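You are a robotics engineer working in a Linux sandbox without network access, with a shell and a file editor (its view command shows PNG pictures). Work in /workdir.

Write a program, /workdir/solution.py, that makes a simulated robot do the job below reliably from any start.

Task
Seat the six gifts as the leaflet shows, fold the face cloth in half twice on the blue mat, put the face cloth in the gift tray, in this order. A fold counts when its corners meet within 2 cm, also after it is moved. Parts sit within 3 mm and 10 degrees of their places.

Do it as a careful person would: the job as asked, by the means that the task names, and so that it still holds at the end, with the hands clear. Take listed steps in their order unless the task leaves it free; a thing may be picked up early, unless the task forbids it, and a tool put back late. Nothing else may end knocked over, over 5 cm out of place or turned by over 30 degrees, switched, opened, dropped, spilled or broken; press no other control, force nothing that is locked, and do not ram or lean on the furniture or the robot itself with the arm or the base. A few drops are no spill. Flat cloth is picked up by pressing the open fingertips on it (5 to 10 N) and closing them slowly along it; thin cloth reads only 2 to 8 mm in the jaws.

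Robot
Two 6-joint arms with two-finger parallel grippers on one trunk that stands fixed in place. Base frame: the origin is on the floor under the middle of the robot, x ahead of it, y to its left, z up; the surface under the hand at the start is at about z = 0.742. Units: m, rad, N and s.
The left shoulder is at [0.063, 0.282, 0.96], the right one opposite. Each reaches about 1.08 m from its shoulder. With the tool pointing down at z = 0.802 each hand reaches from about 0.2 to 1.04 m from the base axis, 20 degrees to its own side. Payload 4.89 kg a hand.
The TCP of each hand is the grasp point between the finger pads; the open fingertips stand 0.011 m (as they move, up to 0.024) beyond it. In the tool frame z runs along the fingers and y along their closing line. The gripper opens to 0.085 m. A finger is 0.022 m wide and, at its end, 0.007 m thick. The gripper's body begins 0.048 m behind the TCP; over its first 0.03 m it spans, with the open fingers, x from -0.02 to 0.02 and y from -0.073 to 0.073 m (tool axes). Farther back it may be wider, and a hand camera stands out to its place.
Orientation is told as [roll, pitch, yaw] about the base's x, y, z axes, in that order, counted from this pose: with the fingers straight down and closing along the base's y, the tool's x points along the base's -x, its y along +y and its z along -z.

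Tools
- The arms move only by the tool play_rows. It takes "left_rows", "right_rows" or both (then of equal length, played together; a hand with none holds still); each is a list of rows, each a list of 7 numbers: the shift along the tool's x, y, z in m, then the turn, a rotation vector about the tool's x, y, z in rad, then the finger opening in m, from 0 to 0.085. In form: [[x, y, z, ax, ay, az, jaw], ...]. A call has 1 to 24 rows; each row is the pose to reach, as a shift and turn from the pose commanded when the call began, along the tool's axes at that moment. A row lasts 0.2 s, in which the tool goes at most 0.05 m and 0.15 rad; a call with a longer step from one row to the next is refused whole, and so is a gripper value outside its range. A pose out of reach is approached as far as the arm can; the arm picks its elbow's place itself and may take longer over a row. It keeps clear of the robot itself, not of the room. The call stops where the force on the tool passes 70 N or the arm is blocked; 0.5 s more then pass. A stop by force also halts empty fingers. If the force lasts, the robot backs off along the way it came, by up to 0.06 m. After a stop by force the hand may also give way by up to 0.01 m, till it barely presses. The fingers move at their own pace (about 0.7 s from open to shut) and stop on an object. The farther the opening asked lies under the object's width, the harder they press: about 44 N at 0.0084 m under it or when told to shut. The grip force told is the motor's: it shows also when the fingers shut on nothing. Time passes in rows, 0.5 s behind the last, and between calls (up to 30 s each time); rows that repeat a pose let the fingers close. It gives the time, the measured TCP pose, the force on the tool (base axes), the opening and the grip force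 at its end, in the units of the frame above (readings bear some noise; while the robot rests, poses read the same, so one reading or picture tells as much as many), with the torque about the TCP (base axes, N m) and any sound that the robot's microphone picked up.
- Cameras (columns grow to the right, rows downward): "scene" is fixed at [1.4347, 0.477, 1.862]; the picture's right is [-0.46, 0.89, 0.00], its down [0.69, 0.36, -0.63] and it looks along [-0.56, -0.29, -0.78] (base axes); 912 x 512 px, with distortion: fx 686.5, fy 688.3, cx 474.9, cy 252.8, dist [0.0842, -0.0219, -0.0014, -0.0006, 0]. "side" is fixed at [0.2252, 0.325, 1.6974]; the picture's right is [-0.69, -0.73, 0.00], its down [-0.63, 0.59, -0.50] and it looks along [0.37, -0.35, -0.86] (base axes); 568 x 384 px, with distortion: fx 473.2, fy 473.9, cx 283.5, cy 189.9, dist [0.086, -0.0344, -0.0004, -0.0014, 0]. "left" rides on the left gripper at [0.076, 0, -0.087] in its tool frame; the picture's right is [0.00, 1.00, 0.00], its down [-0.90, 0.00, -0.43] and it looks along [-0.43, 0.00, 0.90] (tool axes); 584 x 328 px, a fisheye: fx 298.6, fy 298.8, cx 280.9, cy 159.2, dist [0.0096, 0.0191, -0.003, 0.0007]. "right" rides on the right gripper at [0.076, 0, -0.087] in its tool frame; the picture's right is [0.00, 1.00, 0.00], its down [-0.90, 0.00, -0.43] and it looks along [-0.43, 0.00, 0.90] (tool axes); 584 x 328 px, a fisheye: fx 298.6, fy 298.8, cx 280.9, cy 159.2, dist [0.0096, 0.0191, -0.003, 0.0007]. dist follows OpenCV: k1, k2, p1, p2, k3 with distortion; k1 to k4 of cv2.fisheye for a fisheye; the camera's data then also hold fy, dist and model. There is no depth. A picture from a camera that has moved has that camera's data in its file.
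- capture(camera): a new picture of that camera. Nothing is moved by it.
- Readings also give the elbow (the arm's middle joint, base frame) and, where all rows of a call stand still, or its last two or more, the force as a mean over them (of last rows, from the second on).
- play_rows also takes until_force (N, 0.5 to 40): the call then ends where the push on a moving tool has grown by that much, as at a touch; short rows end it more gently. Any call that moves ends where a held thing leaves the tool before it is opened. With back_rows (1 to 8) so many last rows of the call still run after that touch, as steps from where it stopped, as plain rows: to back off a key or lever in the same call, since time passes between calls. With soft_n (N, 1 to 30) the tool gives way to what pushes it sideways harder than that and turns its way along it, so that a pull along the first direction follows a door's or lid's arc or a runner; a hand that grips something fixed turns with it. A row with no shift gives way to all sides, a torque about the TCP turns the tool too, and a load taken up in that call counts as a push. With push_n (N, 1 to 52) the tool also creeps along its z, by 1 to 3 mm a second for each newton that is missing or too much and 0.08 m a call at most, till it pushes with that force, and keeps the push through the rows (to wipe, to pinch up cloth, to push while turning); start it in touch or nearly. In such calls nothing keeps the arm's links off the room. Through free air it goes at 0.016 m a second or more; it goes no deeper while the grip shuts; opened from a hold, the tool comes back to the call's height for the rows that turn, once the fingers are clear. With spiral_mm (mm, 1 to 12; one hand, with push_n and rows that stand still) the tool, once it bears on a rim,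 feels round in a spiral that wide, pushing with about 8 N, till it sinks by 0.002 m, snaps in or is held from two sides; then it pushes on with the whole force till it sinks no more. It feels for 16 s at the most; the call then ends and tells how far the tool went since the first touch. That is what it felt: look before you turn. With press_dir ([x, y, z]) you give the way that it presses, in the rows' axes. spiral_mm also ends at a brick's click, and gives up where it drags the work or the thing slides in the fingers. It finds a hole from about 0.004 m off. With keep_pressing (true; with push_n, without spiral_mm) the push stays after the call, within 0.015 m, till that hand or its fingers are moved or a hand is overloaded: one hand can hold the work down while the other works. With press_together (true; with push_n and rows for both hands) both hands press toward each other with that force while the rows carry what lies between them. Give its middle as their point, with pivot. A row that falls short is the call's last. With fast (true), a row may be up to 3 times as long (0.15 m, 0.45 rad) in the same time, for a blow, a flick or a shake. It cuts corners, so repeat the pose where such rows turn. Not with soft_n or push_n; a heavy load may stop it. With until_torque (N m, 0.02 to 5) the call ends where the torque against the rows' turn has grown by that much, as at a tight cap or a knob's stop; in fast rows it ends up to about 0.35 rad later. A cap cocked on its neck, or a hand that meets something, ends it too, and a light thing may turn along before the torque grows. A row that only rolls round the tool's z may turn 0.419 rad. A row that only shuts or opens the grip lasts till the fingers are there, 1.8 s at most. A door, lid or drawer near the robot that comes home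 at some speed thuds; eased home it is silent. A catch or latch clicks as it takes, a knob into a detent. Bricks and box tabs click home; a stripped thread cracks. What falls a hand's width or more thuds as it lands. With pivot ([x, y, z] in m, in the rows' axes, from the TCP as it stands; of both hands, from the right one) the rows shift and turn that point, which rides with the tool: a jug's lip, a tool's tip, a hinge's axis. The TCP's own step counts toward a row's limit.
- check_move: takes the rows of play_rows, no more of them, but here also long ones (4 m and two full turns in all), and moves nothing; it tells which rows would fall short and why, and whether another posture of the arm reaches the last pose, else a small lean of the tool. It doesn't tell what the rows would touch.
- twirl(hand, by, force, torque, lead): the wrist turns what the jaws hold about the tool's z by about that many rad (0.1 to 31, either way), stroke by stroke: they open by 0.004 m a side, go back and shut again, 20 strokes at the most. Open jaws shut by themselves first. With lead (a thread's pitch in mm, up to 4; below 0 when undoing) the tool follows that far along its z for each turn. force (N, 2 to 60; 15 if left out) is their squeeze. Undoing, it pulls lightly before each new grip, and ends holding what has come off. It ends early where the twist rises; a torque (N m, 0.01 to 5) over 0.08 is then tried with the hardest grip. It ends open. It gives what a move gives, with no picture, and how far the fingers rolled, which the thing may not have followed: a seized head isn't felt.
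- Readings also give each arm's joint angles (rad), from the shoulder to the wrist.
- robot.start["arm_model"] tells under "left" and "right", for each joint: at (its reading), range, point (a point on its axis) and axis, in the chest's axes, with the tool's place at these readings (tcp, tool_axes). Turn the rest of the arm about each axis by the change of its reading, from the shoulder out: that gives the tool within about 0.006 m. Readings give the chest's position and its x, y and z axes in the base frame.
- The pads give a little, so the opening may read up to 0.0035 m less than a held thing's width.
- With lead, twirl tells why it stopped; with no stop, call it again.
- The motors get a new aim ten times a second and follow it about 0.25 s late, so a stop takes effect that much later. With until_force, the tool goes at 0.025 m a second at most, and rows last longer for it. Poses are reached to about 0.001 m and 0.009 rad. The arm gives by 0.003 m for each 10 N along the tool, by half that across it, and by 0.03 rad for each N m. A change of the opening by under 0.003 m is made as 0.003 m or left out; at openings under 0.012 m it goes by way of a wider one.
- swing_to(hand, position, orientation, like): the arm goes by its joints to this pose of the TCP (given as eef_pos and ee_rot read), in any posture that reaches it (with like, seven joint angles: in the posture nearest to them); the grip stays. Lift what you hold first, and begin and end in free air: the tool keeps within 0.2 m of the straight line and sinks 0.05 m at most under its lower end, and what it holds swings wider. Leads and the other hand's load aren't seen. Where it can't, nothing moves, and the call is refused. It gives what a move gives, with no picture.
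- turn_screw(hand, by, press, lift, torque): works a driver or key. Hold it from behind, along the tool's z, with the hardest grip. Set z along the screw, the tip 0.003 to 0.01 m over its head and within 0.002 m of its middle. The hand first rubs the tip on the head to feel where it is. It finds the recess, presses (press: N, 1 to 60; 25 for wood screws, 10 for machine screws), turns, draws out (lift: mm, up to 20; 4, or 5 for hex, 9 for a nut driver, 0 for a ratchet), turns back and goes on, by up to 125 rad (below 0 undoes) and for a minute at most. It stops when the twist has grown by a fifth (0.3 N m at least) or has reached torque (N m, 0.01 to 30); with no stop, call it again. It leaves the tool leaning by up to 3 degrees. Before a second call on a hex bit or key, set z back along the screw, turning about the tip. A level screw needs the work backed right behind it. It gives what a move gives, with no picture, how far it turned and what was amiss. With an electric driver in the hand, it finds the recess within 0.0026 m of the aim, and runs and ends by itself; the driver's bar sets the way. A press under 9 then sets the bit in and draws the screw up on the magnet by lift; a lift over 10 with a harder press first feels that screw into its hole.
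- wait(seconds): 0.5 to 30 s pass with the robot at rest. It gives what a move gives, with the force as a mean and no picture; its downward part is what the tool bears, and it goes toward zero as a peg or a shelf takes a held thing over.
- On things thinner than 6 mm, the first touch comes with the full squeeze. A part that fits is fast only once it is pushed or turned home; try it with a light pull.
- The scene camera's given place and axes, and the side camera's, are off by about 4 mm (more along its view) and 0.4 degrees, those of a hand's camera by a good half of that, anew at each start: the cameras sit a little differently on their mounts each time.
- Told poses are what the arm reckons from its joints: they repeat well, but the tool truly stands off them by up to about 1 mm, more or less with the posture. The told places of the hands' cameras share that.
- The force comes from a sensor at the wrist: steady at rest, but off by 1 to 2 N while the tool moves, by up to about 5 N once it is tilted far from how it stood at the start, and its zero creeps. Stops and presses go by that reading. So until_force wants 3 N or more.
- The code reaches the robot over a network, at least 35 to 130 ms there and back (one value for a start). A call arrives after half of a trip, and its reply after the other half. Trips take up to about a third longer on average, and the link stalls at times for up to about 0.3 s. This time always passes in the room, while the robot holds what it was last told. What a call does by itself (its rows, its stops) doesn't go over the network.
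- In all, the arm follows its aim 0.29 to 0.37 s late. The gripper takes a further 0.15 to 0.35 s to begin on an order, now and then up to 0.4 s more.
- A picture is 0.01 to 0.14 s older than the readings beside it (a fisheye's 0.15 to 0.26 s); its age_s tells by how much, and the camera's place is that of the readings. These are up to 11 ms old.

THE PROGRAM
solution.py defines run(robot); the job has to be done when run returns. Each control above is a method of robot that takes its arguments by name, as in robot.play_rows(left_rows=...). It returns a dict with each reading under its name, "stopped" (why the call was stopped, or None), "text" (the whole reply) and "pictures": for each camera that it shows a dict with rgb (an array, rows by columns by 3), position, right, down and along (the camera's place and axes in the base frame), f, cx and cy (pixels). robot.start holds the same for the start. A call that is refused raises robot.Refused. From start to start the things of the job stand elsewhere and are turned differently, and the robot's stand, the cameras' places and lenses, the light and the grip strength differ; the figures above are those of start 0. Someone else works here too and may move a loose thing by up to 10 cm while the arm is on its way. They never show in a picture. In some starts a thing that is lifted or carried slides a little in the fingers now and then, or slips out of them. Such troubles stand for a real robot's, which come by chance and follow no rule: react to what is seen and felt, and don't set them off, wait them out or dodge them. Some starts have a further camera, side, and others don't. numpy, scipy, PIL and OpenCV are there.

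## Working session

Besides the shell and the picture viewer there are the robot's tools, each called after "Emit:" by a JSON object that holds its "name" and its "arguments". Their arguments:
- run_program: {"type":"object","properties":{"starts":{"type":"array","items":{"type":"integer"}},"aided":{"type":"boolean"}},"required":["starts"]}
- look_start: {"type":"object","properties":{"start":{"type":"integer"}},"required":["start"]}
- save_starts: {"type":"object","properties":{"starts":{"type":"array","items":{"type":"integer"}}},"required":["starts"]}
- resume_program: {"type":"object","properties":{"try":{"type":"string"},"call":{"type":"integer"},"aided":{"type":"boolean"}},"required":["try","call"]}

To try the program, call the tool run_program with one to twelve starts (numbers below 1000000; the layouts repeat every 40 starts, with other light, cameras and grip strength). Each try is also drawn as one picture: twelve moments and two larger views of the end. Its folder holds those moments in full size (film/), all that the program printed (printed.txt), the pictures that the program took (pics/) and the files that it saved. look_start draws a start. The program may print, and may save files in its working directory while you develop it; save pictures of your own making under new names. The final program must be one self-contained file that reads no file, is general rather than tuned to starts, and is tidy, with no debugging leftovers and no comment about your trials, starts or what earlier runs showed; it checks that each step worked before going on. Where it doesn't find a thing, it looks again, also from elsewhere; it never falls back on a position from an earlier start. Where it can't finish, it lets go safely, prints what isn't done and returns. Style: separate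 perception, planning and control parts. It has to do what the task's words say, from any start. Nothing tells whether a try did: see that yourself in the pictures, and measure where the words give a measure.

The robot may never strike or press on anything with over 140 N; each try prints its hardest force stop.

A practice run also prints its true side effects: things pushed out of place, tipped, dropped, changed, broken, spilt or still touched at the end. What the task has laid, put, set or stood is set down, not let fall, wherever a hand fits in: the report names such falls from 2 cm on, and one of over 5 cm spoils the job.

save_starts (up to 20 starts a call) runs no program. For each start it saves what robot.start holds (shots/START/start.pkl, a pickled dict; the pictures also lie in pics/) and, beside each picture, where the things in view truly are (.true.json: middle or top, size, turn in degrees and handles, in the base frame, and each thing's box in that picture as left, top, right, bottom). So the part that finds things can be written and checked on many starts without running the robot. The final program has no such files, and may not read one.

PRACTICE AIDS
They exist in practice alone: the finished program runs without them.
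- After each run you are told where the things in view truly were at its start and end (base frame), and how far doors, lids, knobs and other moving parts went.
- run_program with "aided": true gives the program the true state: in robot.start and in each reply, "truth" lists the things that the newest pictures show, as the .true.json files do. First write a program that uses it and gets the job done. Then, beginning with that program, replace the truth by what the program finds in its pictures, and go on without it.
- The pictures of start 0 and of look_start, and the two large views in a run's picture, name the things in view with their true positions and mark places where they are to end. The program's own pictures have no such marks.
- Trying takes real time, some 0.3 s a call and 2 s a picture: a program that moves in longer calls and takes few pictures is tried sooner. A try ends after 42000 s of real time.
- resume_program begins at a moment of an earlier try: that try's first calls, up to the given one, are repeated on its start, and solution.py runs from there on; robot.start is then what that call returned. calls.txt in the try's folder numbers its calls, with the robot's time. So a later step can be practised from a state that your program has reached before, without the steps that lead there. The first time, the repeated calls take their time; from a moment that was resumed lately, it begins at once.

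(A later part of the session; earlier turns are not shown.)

Emit:
{"name": "run_program", "arguments": {"starts": [462,485,426,427,428,429,434,435,436,437,438,439], "aided": true}}

```text
start 462: the program ran to its end; ended at 2079 s after 782 calls; force stops 0; side effects: none; picture: runs/060_start462/film.png
truly, at the start (base frame, m): gift tray middle [0.53, 0.16, 0.759], turned -174.0 degrees; face cream jar middle [0.712, 0.023, 0.76], turned -157.0 degrees; serum bottle middle [0.761, 0.113, 0.754], turned -89.0 degrees; eye cream pot middle [0.796, 0.178, 0.756], turned -131.0 degrees; lip balm pot middle [0.787, 0.266, 0.756], turned -9.0 degrees; guest soap middle [0.723, 0.175, 0.754], turned -17.0 degrees; guest soap middle [0.69, 0.272, 0.754], turned -59.0 degrees; face cloth middle [0.998, 0.188, 0.767], its own corners [[1.053, 0.247, 0.745], [0.967, 0.157, 0.747], [0.916, 0.114, 0.745], [1.059, 0.165, 0.753]], 22% lying open; blue mat top [0.785, 0.13, 0.742], turned -172.0 degrees; gift tray top [0.536, 0.107, 0.746], turned -174.0 degrees; gift leaflet middle [0.776, -0.201, 0.873], turned -172.0 degrees
truly, at the end (base frame, m): gift tray middle [0.533, 0.161, 0.759], turned -174.0 degrees; face cream jar middle [0.592, 0.255, 0.784], turned -150.0 degrees; serum bottle middle [0.538, 0.25, 0.778], turned -174.0 degrees; eye cream pot middle [0.494, 0.22, 0.78], turned -124.0 degrees; lip balm pot middle [0.489, 0.271, 0.78], turned -2.0 degrees; guest soap middle [0.45, 0.216, 0.778], turned 6.0 degrees; guest soap middle [0.444, 0.266, 0.778], turned 6.0 degrees; face cloth middle [0.536, 0.115, 0.759], its own corners [[0.603, 0.055, 0.752], [0.603, 0.055, 0.758], [0.591, 0.061, 0.769], [0.591, 0.056, 0.749]],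 27% lying open; blue mat top [0.785, 0.13, 0.742], turned -172.0 degrees; gift tray top [0.538, 0.109, 0.746], turned -174.0 degrees
truly, parts that move: mailer right inner wall turns from 90 (shut) to 0 (open) degrees: 0 at the start, 0 to 0 on the way, 0 at the end; mailer right wall top turns from 90 (shut) to 0 (open) degrees: 0 at the start, 0 to 0 on the way, 0 at the end; mailer right outer wall turns from 90 (shut) to 0 (open) degrees: -0 at the start, -0 to -0 on the way, -0 at the end; mailer right front ear turns from 90 (shut) to 0 (open) degrees: -0 at the start, -0 to -0 on the way, -0 at the end
Done: the six gifts are seated, and the face cloth lies folded twice in the tray.

start 485: the program ran to its end; ended at 657 s after 289 calls; force stops 0; side effects: none; picture: runs/060_start485/film.png
truly, at the start (base frame, m): gift tray middle [0.514, 0.178, 0.759], turned -134.0 degrees; face cream jar middle [0.713, 0.279, 0.76], turned -140.0 degrees; serum bottle middle [0.833, 0.326, 0.754], turned -102.0 degrees; eye cream pot middle [0.854, 0.236, 0.756], turned -70.0 degrees; lip balm pot middle [0.791, 0.274, 0.756], turned -45.0 degrees; guest soap middle [0.611, 0.446, 0.754], turned 62.0 degrees; guest soap middle [0.658, 0.362, 0.754], turned 133.0 degrees; face cloth middle [0.836, 0.536, 0.768], its own corners [[0.885, 0.593, 0.745], [0.808, 0.5, 0.745], [0.754, 0.445, 0.745], [0.901, 0.528, 0.773]], 23% lying open; blue mat top [0.689, 0.334, 0.742], turned -141.0 degrees; gift tray top [0.552, 0.141, 0.746], turned -134.0 degrees; gift leaflet middle [0.805, -0.011, 0.873], turned -142.0 degrees
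truly, at the end (base frame, m): gift tray middle [0.517, 0.178, 0.759], turned -135.0 degrees; face cream jar middle [0.504, 0.289, 0.784], turned -159.0 degrees; serum bottle middle [0.466, 0.251, 0.778], turned -135.0 degrees; eye cream pot middle [0.451, 0.2, 0.78], turned -85.0 degrees; lip balm pot middle [0.415, 0.236, 0.78], turned -54.0 degrees; guest soap middle [0.418, 0.168, 0.778], turned 45.0 degrees; guest soap middle [0.383, 0.204, 0.778], turned 45.0 degrees; face cloth middle [0.55, 0.142, 0.763], its own corners [[0.629, 0.145, 0.749], [0.636, 0.138, 0.755], [0.637, 0.145, 0.758], [0.629, 0.136, 0.765]], 25% lying open; blue mat top [0.689, 0.334, 0.742], turned -141.0 degrees; gift tray top [0.555, 0.141, 0.746], turned -135.0 degrees
truly, parts that move: mailer right inner wall turns from 90 (shut) to 0 (open) degrees: 0 at the start, 0 to 0 on the way, 0 at the end; mailer right wall top turns from 90 (shut) to 0 (open) degrees: 0 at the start, 0 to 0 on the way, 0 at the end; mailer right outer wall turns from 90 (shut) to 0 (open) degrees: -0 at the start, -0 to -0 on the way, -0 at the end; mailer right back ear turns from 90 (shut) to 0 (open) degrees: 0 at the start, 0 to 0 on the way, 0 at the end; mailer right lid wing turns from 90 (shut) to 0 (open) degrees: 0 at the start, 0 to 0 on the way, 0 at the end
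Done: the six gifts are seated, and the face cloth lies folded twice in the tray.

start 426: the program ran to its end; ended at 1172 s after 480 calls; force stops 0; side effects: none; picture: runs/060_start426/film.png
truly, at the start (base frame, m): gift tray middle [0.444, 0.094, 0.759], turned -168.0 degrees; face cream jar middle [0.722, 0.077, 0.76], turned -126.0 degrees; serum bottle middle [0.757, -0.035, 0.754], turned 167.0 degrees; eye cream pot middle [0.666, -0.019, 0.756], turned 150.0 degrees; lip balm pot middle [0.729, 0.17, 0.756], turned -140.0 degrees; guest soap middle [0.581, 0.16, 0.754], turned 80.0 degrees; guest soap middle [0.763, 0.299, 0.754], turned 128.0 degrees; face cloth middle [0.939, 0.117, 0.769], its own corners [[0.979, 0.188, 0.745], [0.914, 0.079, 0.746], [0.882, 0.021, 0.745], [1.003, 0.114, 0.768]], 22% lying open; blue mat top [0.687, 0.098, 0.742], turned -169.0 degrees; gift tray top [0.456, 0.042, 0.746], turned -168.0 degrees; gift leaflet middle [0.697, -0.243, 0.873], turned -170.0 degrees
truly, at the end (base frame, m): gift tray middle [0.446, 0.095, 0.759], turned -168.0 degrees; face cream jar middle [0.496, 0.195, 0.784], turned -113.0 degrees; serum bottle middle [0.442, 0.183, 0.778], turned -168.0 degrees; eye cream pot middle [0.403, 0.15, 0.78], turned 164.0 degrees; lip balm pot middle [0.391, 0.2, 0.78], turned -128.0 degrees; guest soap middle [0.357, 0.14, 0.778], turned 12.0 degrees; guest soap middle [0.347, 0.189, 0.778], turned -168.0 degrees; face cloth middle [0.459, 0.032, 0.761], its own corners [[0.506, 0.095, 0.749], [0.498, 0.105, 0.769], [0.512, 0.106, 0.76], [0.513, 0.099, 0.752]], 27% lying open; blue mat top [0.687, 0.098, 0.742], turned -169.0 degrees; gift tray top [0.457, 0.043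, 0.746], turned -168.0 degrees
truly, parts that move: mailer right inner wall turns from 90 (shut) to 0 (open) degrees: 0 at the start, 0 to 0 on the way, 0 at the end; mailer right wall top turns from 90 (shut) to 0 (open) degrees: 0 at the start, 0 to 0 on the way, 0 at the end; mailer right outer wall turns from 90 (shut) to 0 (open) degrees: -0 at the start, -0 to -0 on the way, -0 at the end; mailer right back ear turns from 90 (shut) to 0 (open) degrees: 0 at the start, 0 to 0 on the way, 0 at the end
Done: the six gifts are seated, and the face cloth lies folded twice in the tray.

start 427: the program ran to its end; ended at 565 s after 260 calls; force stops 0; side effects: none; picture: runs/060_start427/film.png
truly, at the start (base frame, m): gift tray middle [0.421, 0.029, 0.759], turned -177.0 degrees; face cream jar middle [0.581, 0.086, 0.76], turned -25.0 degrees; serum bottle middle [0.6, -0.195, 0.754], turned 115.0 degrees; eye cream pot middle [0.671, 0.096, 0.756], turned 118.0 degrees; lip balm pot middle [0.656, -0.009, 0.756], turned -93.0 degrees; guest soap middle [0.709, -0.181, 0.754], turned -164.0 degrees; guest soap middle [0.472, -0.204, 0.754], turned 16.0 degrees; face cloth middle [0.874, -0.034, 0.767], its own corners [[0.943, 0.003, 0.745], [0.833, -0.052, 0.748], [0.761, -0.071, 0.745], [0.914, -0.084, 0.745]], 23% lying open; blue mat top [0.642, -0.021, 0.742], turned 180.0 degrees; gift tray top [0.424, -0.024, 0.746], turned -177.0 degrees; gift leaflet middle [0.547, -0.363, 0.873], turned 175.0 degrees; boxed perfume middle [0.793, -0.611, 0.925], turned 96.0 degrees; boxed perfume middle [0.867, -0.611, 0.925], turned 94.0 degrees; boxed perfume middle [0.792, -0.684, 0.925], turned 94.0 degrees
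truly, at the end (base frame, m): gift tray middle [0.418, 0.028, 0.759], turned -179.0 degrees; face cream jar middle [0.485, 0.118, 0.784], turned -25.0 degrees; serum bottle middle [0.432, 0.117, 0.778], turned -179.0 degrees; eye cream pot middle [0.385, 0.091, 0.78], turned 119.0 degrees; lip balm pot middle [0.384, 0.142, 0.78], turned -90.0 degrees; guest soap middle [0.34, 0.09, 0.778], turned -179.0 degrees; guest soap middle [0.338, 0.141, 0.778], turned 1.0 degrees; face cloth middle [0.426, -0.021, 0.762], its own corners [[0.372, -0.077, 0.749], [0.37, -0.088, 0.754], [0.365, -0.084, 0.76], [0.368, -0.075, 0.767]], 25% lying open; blue mat top [0.642, -0.021, 0.742], turned 180.0 degrees; gift tray top [0.418, -0.025, 0.746], turned -179.0 degrees; gift leaflet middle [0.547, -0.363, 0.873], turned 175.0 degrees
truly, parts that move: mailer right inner wall turns from 90 (shut) to 0 (open) degrees: 0 at the start, 0 to 0 on the way, 0 at the end; mailer right wall top turns from 90 (shut) to 0 (open) degrees: 0 at the start, 0 to 0 on the way, 0 at the end
Done: the six gifts are seated, and the face cloth lies folded twice in the tray.

start 428: the program ran to its end; ended at 669 s after 294 calls; force stops 0; side effects: none; picture: runs/060_start428/film.png
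truly, at the start (base frame, m): gift tray middle [0.394, -0.163, 0.759], turned 176.0 degrees; face cream jar middle [0.607, 0.041, 0.76], turned -123.0 degrees; serum bottle middle [0.626, -0.073, 0.754], turned 33.0 degrees; eye cream pot middle [0.696, -0.131, 0.756], turned 144.0 degrees; lip balm pot middle [0.653, -0.202, 0.756], turned 110.0 degrees; guest soap middle [0.588, -0.151, 0.754], turned -124.0 degrees; guest soap middle [0.735, 0.045, 0.754], turned -17.0 degrees; face cloth middle [0.892, -0.152, 0.768], its own corners [[0.96, -0.117, 0.745], [0.848, -0.168, 0.748], [0.778, -0.185, 0.745], [0.932, -0.207, 0.745]], 23% lying open; blue mat top [0.638, -0.138, 0.742], turned 177.0 degrees; gift tray top [0.39, -0.216, 0.746], turned 176.0 degrees; gift leaflet middle [0.563, -0.474, 0.873], turned 174.0 degrees; boxed perfume middle [0.763, -0.735, 0.925], turned 94.0 degrees
truly, at the end (base frame, m): gift tray middle [0.394, -0.163, 0.759], turned 176.0 degrees; face cream jar middle [0.47, -0.08, 0.784], turned -127.0 degrees; serum bottle middle [0.415, -0.076, 0.778], turned 176.0 degrees; eye cream pot middle [0.366, -0.097, 0.78], turned 140.0 degrees; lip balm pot middle [0.371, -0.047, 0.78], turned 107.0 degrees; guest soap middle [0.322, -0.094, 0.778], turned 176.0 degrees; guest soap middle [0.325, -0.045, 0.778], turned -4.0 degrees; face cloth middle [0.39, -0.208, 0.761], its own corners [[0.33, -0.265, 0.754], [0.324, -0.268, 0.759], [0.321, -0.251, 0.765], [0.329, -0.258, 0.749]], 26% lying open; blue mat top [0.638, -0.138, 0.742], turned 177.0 degrees; gift tray top [0.39, -0.216, 0.746], turned 176.0 degrees; gift leaflet middle [0.563, -0.474, 0.873], turned 174.0 degrees
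truly, parts that move: mailer right inner wall turns from 90 (shut) to 0 (open) degrees: 0 at the start, 0 to 0 on the way, 0 at the end; mailer right wall top turns from 90 (shut) to 0 (open) degrees: 0 at the start, 0 to 0 on the way, 0 at the end; mailer right outer wall turns from 90 (shut) to 0 (open) degrees: -0 at the start, -0 to -0 on the way, -0 at the end; mailer right front ear turns from 90 (shut) to 0 (open) degrees: -0 at the start, -0 to -0 on the way, -0 at the end
Done: the six gifts are seated, and the face cloth lies folded twice in the tray.

start 429: the program ran to its end; ended at 634 s after 271 calls; force stops 0; side effects: none; picture: runs/060_start429/film.png
truly, at the start (base frame, m): gift tray middle [0.402, -0.085, 0.759], turned -172.0 degrees; face cream jar middle [0.61, 0.016, 0.76], turned 19.0 degrees; serum bottle middle [0.492, 0.136, 0.754], turned -78.0 degrees; eye cream pot middle [0.655, -0.073, 0.756], turned 106.0 degrees; lip balm pot middle [0.588, -0.115, 0.756], turned -57.0 degrees; guest soap middle [0.626, -0.221, 0.754], turned -58.0 degrees; guest soap middle [0.4, 0.125, 0.754], turned -132.0 degrees; face cloth middle [0.881, -0.038, 0.767], its own corners [[0.947, 0.0, 0.745], [0.843, -0.067, 0.746], [0.774, -0.092, 0.745], [0.931, -0.086, 0.76]], 24% lying open; blue mat top [0.642, -0.046, 0.742], turned -178.0 degrees; gift tray top [0.409, -0.137, 0.746], turned -172.0 degrees; gift leaflet middle [0.522, -0.397, 0.873], turned 179.0 degrees
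truly, at the end (base frame, m): gift tray middle [0.403, -0.085, 0.759], turned -172.0 degrees; face cream jar middle [0.459, 0.013, 0.784], turned 27.0 degrees; serum bottle middle [0.406, 0.005, 0.778], turned -172.0 degrees; eye cream pot middle [0.363, -0.027, 0.78], turned 113.0 degrees; lip balm pot middle [0.356, 0.023, 0.78], turned -49.0 degrees; guest soap middle [0.319, -0.034, 0.778], turned 8.0 degrees; guest soap middle [0.311, 0.017, 0.778], turned -171.0 degrees; face cloth middle [0.409, -0.136, 0.759], its own corners [[0.479, -0.17, 0.768], [0.478, -0.17, 0.749], [0.482, -0.185, 0.75], [0.485, -0.184, 0.756]], 27% lying open; blue mat top [0.642, -0.046, 0.742], turned -178.0 degrees; gift tray top [0.411, -0.137, 0.746], turned -172.0 degrees; gift leaflet middle [0.522, -0.397, 0.873], turned 179.0 degrees
truly, parts that move: mailer right inner wall turns from 90 (shut) to 0 (open) degrees: 0 at the start, 0 to 0 on the way, 0 at the end; mailer right wall top turns from 90 (shut) to 0 (open) degrees: 0 at the start, 0 to 0 on the way, 0 at the end; mailer right outer wall turns from 90 (shut) to 0 (open) degrees: -0 at the start, -0 to -0 on the way, -0 at the end; mailer right back ear turns from 90 (shut) to 0 (open) degrees: 0 at the start, 0 to 0 on the way, 0 at the end
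Done: the six gifts are seated, and the face cloth lies folded twice in the tray.

start 434: the program ran to its end; ended at 713 s after 284 calls; force stops 0; side effects: none; picture: runs/060_start434/film.png
truly, at the start (base frame, m): gift tray middle [0.462, -0.065, 0.759], turned -173.0 degrees; face cream jar middle [0.542, -0.305, 0.76], turned -6.0 degrees; serum bottle middle [0.787, -0.037, 0.754], turned -7.0 degrees; eye cream pot middle [0.681, -0.084, 0.756], turned -19.0 degrees; lip balm pot middle [0.689, -0.018, 0.756], turned -168.0 degrees; guest soap middle [0.753, -0.185, 0.754], turned 15.0 degrees; guest soap middle [0.647, 0.05, 0.754], turned 25.0 degrees; face cloth middle [0.924, -0.044, 0.768], its own corners [[0.985, 0.009, 0.745], [0.892, -0.073, 0.746], [0.836, -0.112, 0.745], [0.984, -0.079, 0.751]], 23% lying open; blue mat top [0.702, -0.117, 0.742], turned -177.0 degrees; gift tray top [0.469, -0.117, 0.746], turned -173.0 degrees; gift leaflet middle [0.698, -0.445, 0.873], turned -176.0 degrees; boxed perfume middle [0.885, -0.698, 0.925], turned 99.0 degrees
truly, at the end (base frame, m): gift tray middle [0.453, -0.062, 0.759], turned -175.0 degrees; face cream jar middle [0.515, 0.031, 0.784], turned -1.0 degrees; serum bottle middle [0.461, 0.026, 0.778], turned -175.0 degrees; eye cream pot middle [0.417, -0.002, 0.78], turned -15.0 degrees; lip balm pot middle [0.413, 0.049, 0.78], turned -163.0 degrees; guest soap middle [0.372, -0.005, 0.778], turned 5.0 degrees; guest soap middle [0.367, 0.044, 0.778], turned 5.0 degrees; face cloth middle [0.45, -0.118, 0.76], its own corners [[0.511, -0.065, 0.767], [0.511, -0.049, 0.756], [0.506, -0.052, 0.751], [0.507, -0.065, 0.749]], 27% lying open; blue mat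 top [0.702, -0.117, 0.742], turned -177.0 degrees; gift tray top [0.457, -0.115, 0.746], turned -175.0 degrees
truly, parts that move: mailer right inner wall turns from 90 (shut) to 0 (open) degrees: 0 at the start, 0 to 0 on the way, 0 at the end; mailer right wall top turns from 90 (shut) to 0 (open) degrees: 0 at the start, 0 to 0 on the way, 0 at the end; mailer right back ear turns from 90 (shut) to 0 (open) degrees: 0 at the start, 0 to 0 on the way, 0 at the end; mailer right lid wing turns from 90 (shut) to 0 (open) degrees: 0 at the start, 0 to 0 on the way, 0 at the end
Done: the six gifts are seated, and the face cloth lies folded twice in the tray.

start 435: the program ran to its end; ended at 1704 s after 1938 calls; force stops 0; side effects: none; picture: runs/060_start435/film.png
truly, at the start (base frame, m): gift tray middle [0.405, 0.053, 0.759], turned -179.0 degrees; face cream jar middle [0.514, -0.156, 0.76], turned 119.0 degrees; serum bottle middle [0.621, -0.057, 0.754], turned -76.0 degrees; eye cream pot middle [0.672, 0.129, 0.756], turned -152.0 degrees; lip balm pot middle [0.703, -0.064, 0.756], turned -141.0 degrees; guest soap middle [0.61, -0.142, 0.754], turned 59.0 degrees; guest soap middle [0.587, 0.064, 0.754], turned -61.0 degrees; face cloth middle [0.83, 0.131, 0.765], its own corners [[0.914, 0.144, 0.745], [0.793, 0.098, 0.748], [0.711, 0.092, 0.745], [0.864, 0.099, 0.777]], 28% lying open; blue mat top [0.629, 0.028, 0.742], turned -175.0 degrees; gift tray top [0.406, 0.0, 0.746], turned -179.0 degrees; gift leaflet middle [0.693, -0.314, 0.873], turned -171.0 degrees
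truly, at the end (base frame, m): gift tray middle [0.405, 0.053, 0.759], turned 174.0 degrees; face cream jar middle [0.482, 0.132, 0.784], turned 86.0 degrees; serum bottle middle [0.429, 0.138, 0.778], turned 174.0 degrees; eye cream pot middle [0.38, 0.118, 0.78], turned -156.0 degrees; lip balm pot middle [0.386, 0.169, 0.78], turned -150.0 degrees; guest soap middle [0.335, 0.123, 0.778], turned -6.0 degrees; guest soap middle [0.341, 0.173, 0.778], turned -6.0 degrees; face cloth middle [0.83, 0.131, 0.765], its own corners [[0.914, 0.144, 0.745], [0.793, 0.098, 0.748], [0.711, 0.092, 0.745], [0.864, 0.099, 0.777]], 28% lying open; blue mat top [0.629, 0.028, 0.742], turned -175.0 degrees; gift tray top [0.4, 0.0, 0.746], turned 174.0 degrees
Stopped: the face cloth could not be packed (it could not be spread out).
Not done: the face cloth does not lie folded twice in the tray.

start 436: the program ran to its end; ended at 903 s after 389 calls; force stops 0; side effects: none; picture: runs/060_start436/film.png
truly, at the start (base frame, m): gift tray middle [0.424, -0.084, 0.759], turned 168.0 degrees; face cream jar middle [0.765, -0.281, 0.76], turned 60.0 degrees; serum bottle middle [0.687, -0.024, 0.754], turned 165.0 degrees; eye cream pot middle [0.648, -0.269, 0.756], turned -43.0 degrees; lip balm pot middle [0.653, -0.163, 0.756], turned -85.0 degrees; guest soap middle [0.581, -0.246, 0.754], turned -144.0 degrees; guest soap middle [0.654, 0.065, 0.754], turned -29.0 degrees; face cloth middle [0.891, -0.08, 0.764], its own corners [[0.967, -0.092, 0.745], [0.845, -0.086, 0.747], [0.764, -0.074, 0.745], [0.922, -0.125, 0.777]], 27% lying open; blue mat top [0.648, -0.122, 0.742], turned 168.0 degrees; gift tray top [0.413, -0.136, 0.746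], turned 168.0 degrees; gift leaflet middle [0.507, -0.436, 0.873], turned 171.0 degrees; boxed perfume middle [0.674, -0.731, 0.925], turned 85.0 degrees; boxed perfume middle [0.746, -0.746, 0.925], turned 82.0 degrees; boxed perfume middle [0.658, -0.803, 0.925], turned 82.0 degrees; boxed perfume middle [0.727, -0.817, 0.925], turned 72.0 degrees; boxed perfume middle [0.643, -0.876, 0.925], turned 83.0 degrees
truly, at the end (base frame, m): gift tray middle [0.427, -0.084, 0.759], turned 168.0 degrees; face cream jar middle [0.513, -0.012, 0.784], turned 49.0 degrees; serum bottle middle [0.459, -0.002, 0.778], turned 168.0 degrees; eye cream pot middle [0.409, -0.016, 0.78], turned -56.0 degrees; lip balm pot middle [0.42, 0.034, 0.78], turned -97.0 degrees; guest soap middle [0.365, -0.007, 0.778], turned 168.0 degrees; guest soap middle [0.375, 0.042, 0.778], turned -13.0 degrees; face cloth middle [0.403, -0.137, 0.76], its own corners [[0.452, -0.214, 0.76], [0.457, -0.197, 0.766], [0.45, -0.198, 0.749], [0.45, -0.213, 0.754]], 27% lying open; blue mat top [0.648, -0.122, 0.742], turned 168.0 degrees; gift tray top [0.416, -0.136, 0.746], turned 168.0 degrees; gift leaflet middle [0.507, -0.436, 0.873], turned 171.0 degrees
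truly, parts that move: mailer right inner wall turns from 90 (shut) to 0 (open) degrees: 0 at the start, 0 to 0 on the way, 0 at the end; mailer right wall top turns from 90 (shut) to 0 (open) degrees: 0 at the start, 0 to 0 on the way, 0 at the end; mailer right outer wall turns from 90 (shut) to 0 (open) degrees: -0 at the start, -0 to -0 on the way, -0 at the end; mailer right front ear turns from 90 (shut) to 0 (open) degrees: -0 at the start, -0 to -0 on the way, -0 at the end
Done: the six gifts are seated, and the face cloth lies folded twice in the tray.

start 437: the program ran to its end; ended at 909 s after 372 calls; force stops 0; side effects: none; picture: runs/060_start437/film.png
truly, at the start (base frame, m): gift tray middle [0.41, -0.108, 0.759], turned -173.0 degrees; face cream jar middle [0.708, 0.088, 0.76], turned 14.0 degrees; serum bottle middle [0.615, -0.007, 0.754], turned 147.0 degrees; eye cream pot middle [0.704, -0.153, 0.756], turned 177.0 degrees; lip balm pot middle [0.574, -0.166, 0.756], turned 142.0 degrees; guest soap middle [0.787, -0.211, 0.754], turned -67.0 degrees; guest soap middle [0.597, 0.075, 0.754], turned 142.0 degrees; face cloth middle [0.809, -0.105, 0.768], its own corners [[0.856, -0.041, 0.745], [0.787, -0.146, 0.748], [0.746, -0.202, 0.745], [0.871, -0.12, 0.764]], 24% lying open; blue mat top [0.658, -0.09, 0.742], turned -178.0 degrees; gift tray top [0.416, -0.16, 0.746], turned -173.0 degrees; gift leaflet middle [0.609, -0.439, 0.873], turned 180.0 degrees; boxed perfume middle [0.832, -0.675, 0.925], turned 99.0 degrees; boxed perfume middle [0.905, -0.671, 0.925], turned 96.0 degrees
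truly, at the end (base frame, m): gift tray middle [0.406, -0.107, 0.759], turned -178.0 degrees; face cream jar middle [0.471, -0.017, 0.784], turned 15.0 degrees; serum bottle middle [0.417, -0.018, 0.778], turned -178.0 degrees; eye cream pot middle [0.372, -0.045, 0.78], turned 173.0 degrees; lip balm pot middle [0.37, 0.005, 0.78], turned 146.0 degrees; guest soap middle [0.327, -0.048, 0.778], turned 2.0 degrees; guest soap middle [0.323, 0.003, 0.778], turned -178.0 degrees; face cloth middle [0.408, -0.155, 0.76], its own corners [[0.474, -0.212, 0.752], [0.461, -0.209, 0.749], [0.471, -0.201, 0.766], [0.478, -0.212, 0.758]], 26% lying open; blue mat top [0.658, -0.09, 0.742], turned -178.0 degrees; gift tray top [0.408, -0.16, 0.746], turned -178.0 degrees; gift leaflet middle [0.609, -0.439, 0.873], turned 180.0 degrees
truly, parts that move: mailer right inner wall turns from 90 (shut) to 0 (open) degrees: 0 at the start, 0 to 0 on the way, 0 at the end; mailer right wall top turns from 90 (shut) to 0 (open) degrees: 0 at the start, 0 to 0 on the way, 0 at the end; mailer right back ear turns from 90 (shut) to 0 (open) degrees: 0 at the start, 0 to 0 on the way, 0 at the end; mailer right lid wing turns from 90 (shut) to 0 (open) degrees: 0 at the start, 0 to 0 on the way, 0 at the end
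Done: the six gifts are seated, and the face cloth lies folded twice in the tray.

start 438: the program ran to its end; ended at 1197 s after 467 calls; force stops 0; side effects: none; picture: runs/060_start438/film.png
truly, at the start (base frame, m): gift tray middle [0.472, 0.058, 0.759], turned 162.0 degrees; face cream jar middle [0.668, -0.094, 0.76], turned -63.0 degrees; serum bottle middle [0.785, -0.14, 0.754], turned 96.0 degrees; eye cream pot middle [0.538, -0.168, 0.756], turned 57.0 degrees; lip balm pot middle [0.622, -0.154, 0.756], turned -10.0 degrees; guest soap middle [0.732, -0.002, 0.754], turned 173.0 degrees; guest soap middle [0.683, 0.059, 0.754], turned -81.0 degrees; face cloth middle [0.957, -0.078, 0.765], its own corners [[1.04, -0.095, 0.745], [0.911, -0.1, 0.748], [0.829, -0.076, 0.745], [0.976, -0.12, 0.777]], 28% lying open; blue mat top [0.686, -0.052, 0.742], turned 167.0 degrees; gift tray top [0.456, 0.007, 0.746], turned 162.0 degrees; gift leaflet middle [0.517, -0.38, 0.873], turned 166.0 degrees; boxed perfume middle [0.698, -0.661, 0.925], turned 83.0 degrees; boxed perfume middle [0.77, -0.678, 0.925], turned 81.0 degrees; boxed perfume middle [0.68, -0.732, 0.925], turned 81.0 degrees; boxed perfume middle [0.749, -0.749, 0.925], turned 71.0 degrees; boxed perfume middle [0.663, -0.805, 0.925], turned 81.0 degrees
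truly, at the end (base frame, m): gift tray middle [0.467, 0.053, 0.759], turned 159.0 degrees; face cream jar middle [0.563, 0.111, 0.784], turned -84.0 degrees; serum bottle middle [0.513, 0.131, 0.778], turned 159.0 degrees; eye cream pot middle [0.46, 0.124, 0.78], turned 36.0 degrees; lip balm pot middle [0.479, 0.171, 0.78], turned -1.0 degrees; guest soap middle [0.418, 0.141, 0.778], turned 160.0 degrees; guest soap middle [0.436, 0.186, 0.778], turned -22.0 degrees; face cloth middle [0.439, 0.009, 0.761], its own corners [[0.463, -0.077, 0.761], [0.472, -0.063, 0.767], [0.469, -0.066, 0.749], [0.465, -0.076, 0.755]], 26% lying open; blue mat top [0.686, -0.052, 0.742], turned 167.0 degrees; gift tray top [0.448, 0.004, 0.746], turned 159.0 degrees; gift leaflet middle [0.517, -0.38, 0.873], turned 166.0 degrees
truly, parts that move: mailer right inner wall turns from 90 (shut) to 0 (open) degrees: 0 at the start, 0 to 0 on the way, 0 at the end; mailer right wall top turns from 90 (shut) to 0 (open) degrees: 0 at the start, 0 to 0 on the way, 0 at the end; mailer right outer wall turns from 90 (shut) to 0 (open) degrees: -0 at the start, -0 to -0 on the way, -0 at the end; mailer right front ear turns from 90 (shut) to 0 (open) degrees: -0 at the start, -0 to -0 on the way, -0 at the end
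Done: the six gifts are seated, and the face cloth lies folded twice in the tray.

start 439: the program ran to its end; ended at 1696 s after 684 calls; force stops 0; side effects: none; picture: runs/060_start439/film.png
truly, at the start (base frame, m): gift tray middle [0.405, 0.008, 0.759], turned -173.0 degrees; face cream jar middle [0.609, -0.001, 0.76], turned -178.0 degrees; serum bottle middle [0.707, 0.177, 0.754], turned 129.0 degrees; eye cream pot middle [0.65, -0.184, 0.756], turned -100.0 degrees; lip balm pot middle [0.669, 0.006, 0.756], turned 94.0 degrees; guest soap middle [0.629, 0.17, 0.754], turned 179.0 degrees; guest soap middle [0.781, -0.086, 0.754], turned -147.0 degrees; face cloth middle [0.889, 0.082, 0.768], its own corners [[0.956, 0.11, 0.745], [0.846, 0.063, 0.746], [0.781, 0.032, 0.745], [0.947, 0.051, 0.779]], 23% lying open; blue mat top [0.65, 0.013, 0.742], turned -178.0 degrees; gift tray top [0.411, -0.045, 0.746], turned -173.0 degrees; gift leaflet middle [0.636, -0.342, 0.873], turned -179.0 degrees; boxed perfume middle [0.822, -0.571, 0.925], turned 98.0 degrees; boxed perfume middle [0.896, -0.568, 0.925], turned 96.0 degrees; boxed perfume middle [0.824, -0.644, 0.925], turned 96.0 degrees
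truly, at the end (base frame, m): gift tray middle [0.399, 0.006, 0.759], turned -173.0 degrees; face cream jar middle [0.457, 0.102, 0.784], turned -171.0 degrees; serum bottle middle [0.403, 0.096, 0.778], turned -173.0 degrees; eye cream pot middle [0.36, 0.065, 0.78], turned -92.0 degrees; lip balm pot middle [0.354, 0.116, 0.78], turned 103.0 degrees; guest soap middle [0.315, 0.06, 0.778], turned -173.0 degrees; guest soap middle [0.308, 0.108, 0.778], turned -173.0 degrees; face cloth middle [0.4, -0.04, 0.761], its own corners [[0.47, -0.093, 0.756], [0.473, -0.091, 0.762], [0.469, -0.078, 0.768], [0.469, -0.082, 0.749]], 26% lying open; blue mat top [0.65, 0.013, 0.742], turned -178.0 degrees; gift tray top [0.405, -0.046, 0.746], turned -173.0 degrees; gift leaflet middle [0.636, -0.342, 0.873], turned -179.0 degrees
truly, parts that move: mailer right inner wall turns from 90 (shut) to 0 (open) degrees: 0 at the start, 0 to 0 on the way, 0 at the end; mailer right wall top turns from 90 (shut) to 0 (open) degrees: 0 at the start, 0 to 0 on the way, 0 at the end; mailer right outer wall turns from 90 (shut) to 0 (open) degrees: -0 at the start, -0 to -0 on the way, -0 at the end; mailer right front ear turns from 90 (shut) to 0 (open) degrees: -0 at the start, -0 to -0 on the way, -0 at the end; mailer right lid wing turns from 90 (shut) to 0 (open) degrees: 0 at the start, 0 to 0 on the way, 0 at the end; mailer right back ear turns from 90 (shut) to 0 (open) degrees: 0 at the start, 0 to 0 on the way, 0 at the end
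Done: the six gifts are seated, and the face cloth lies folded twice in the tray.
```

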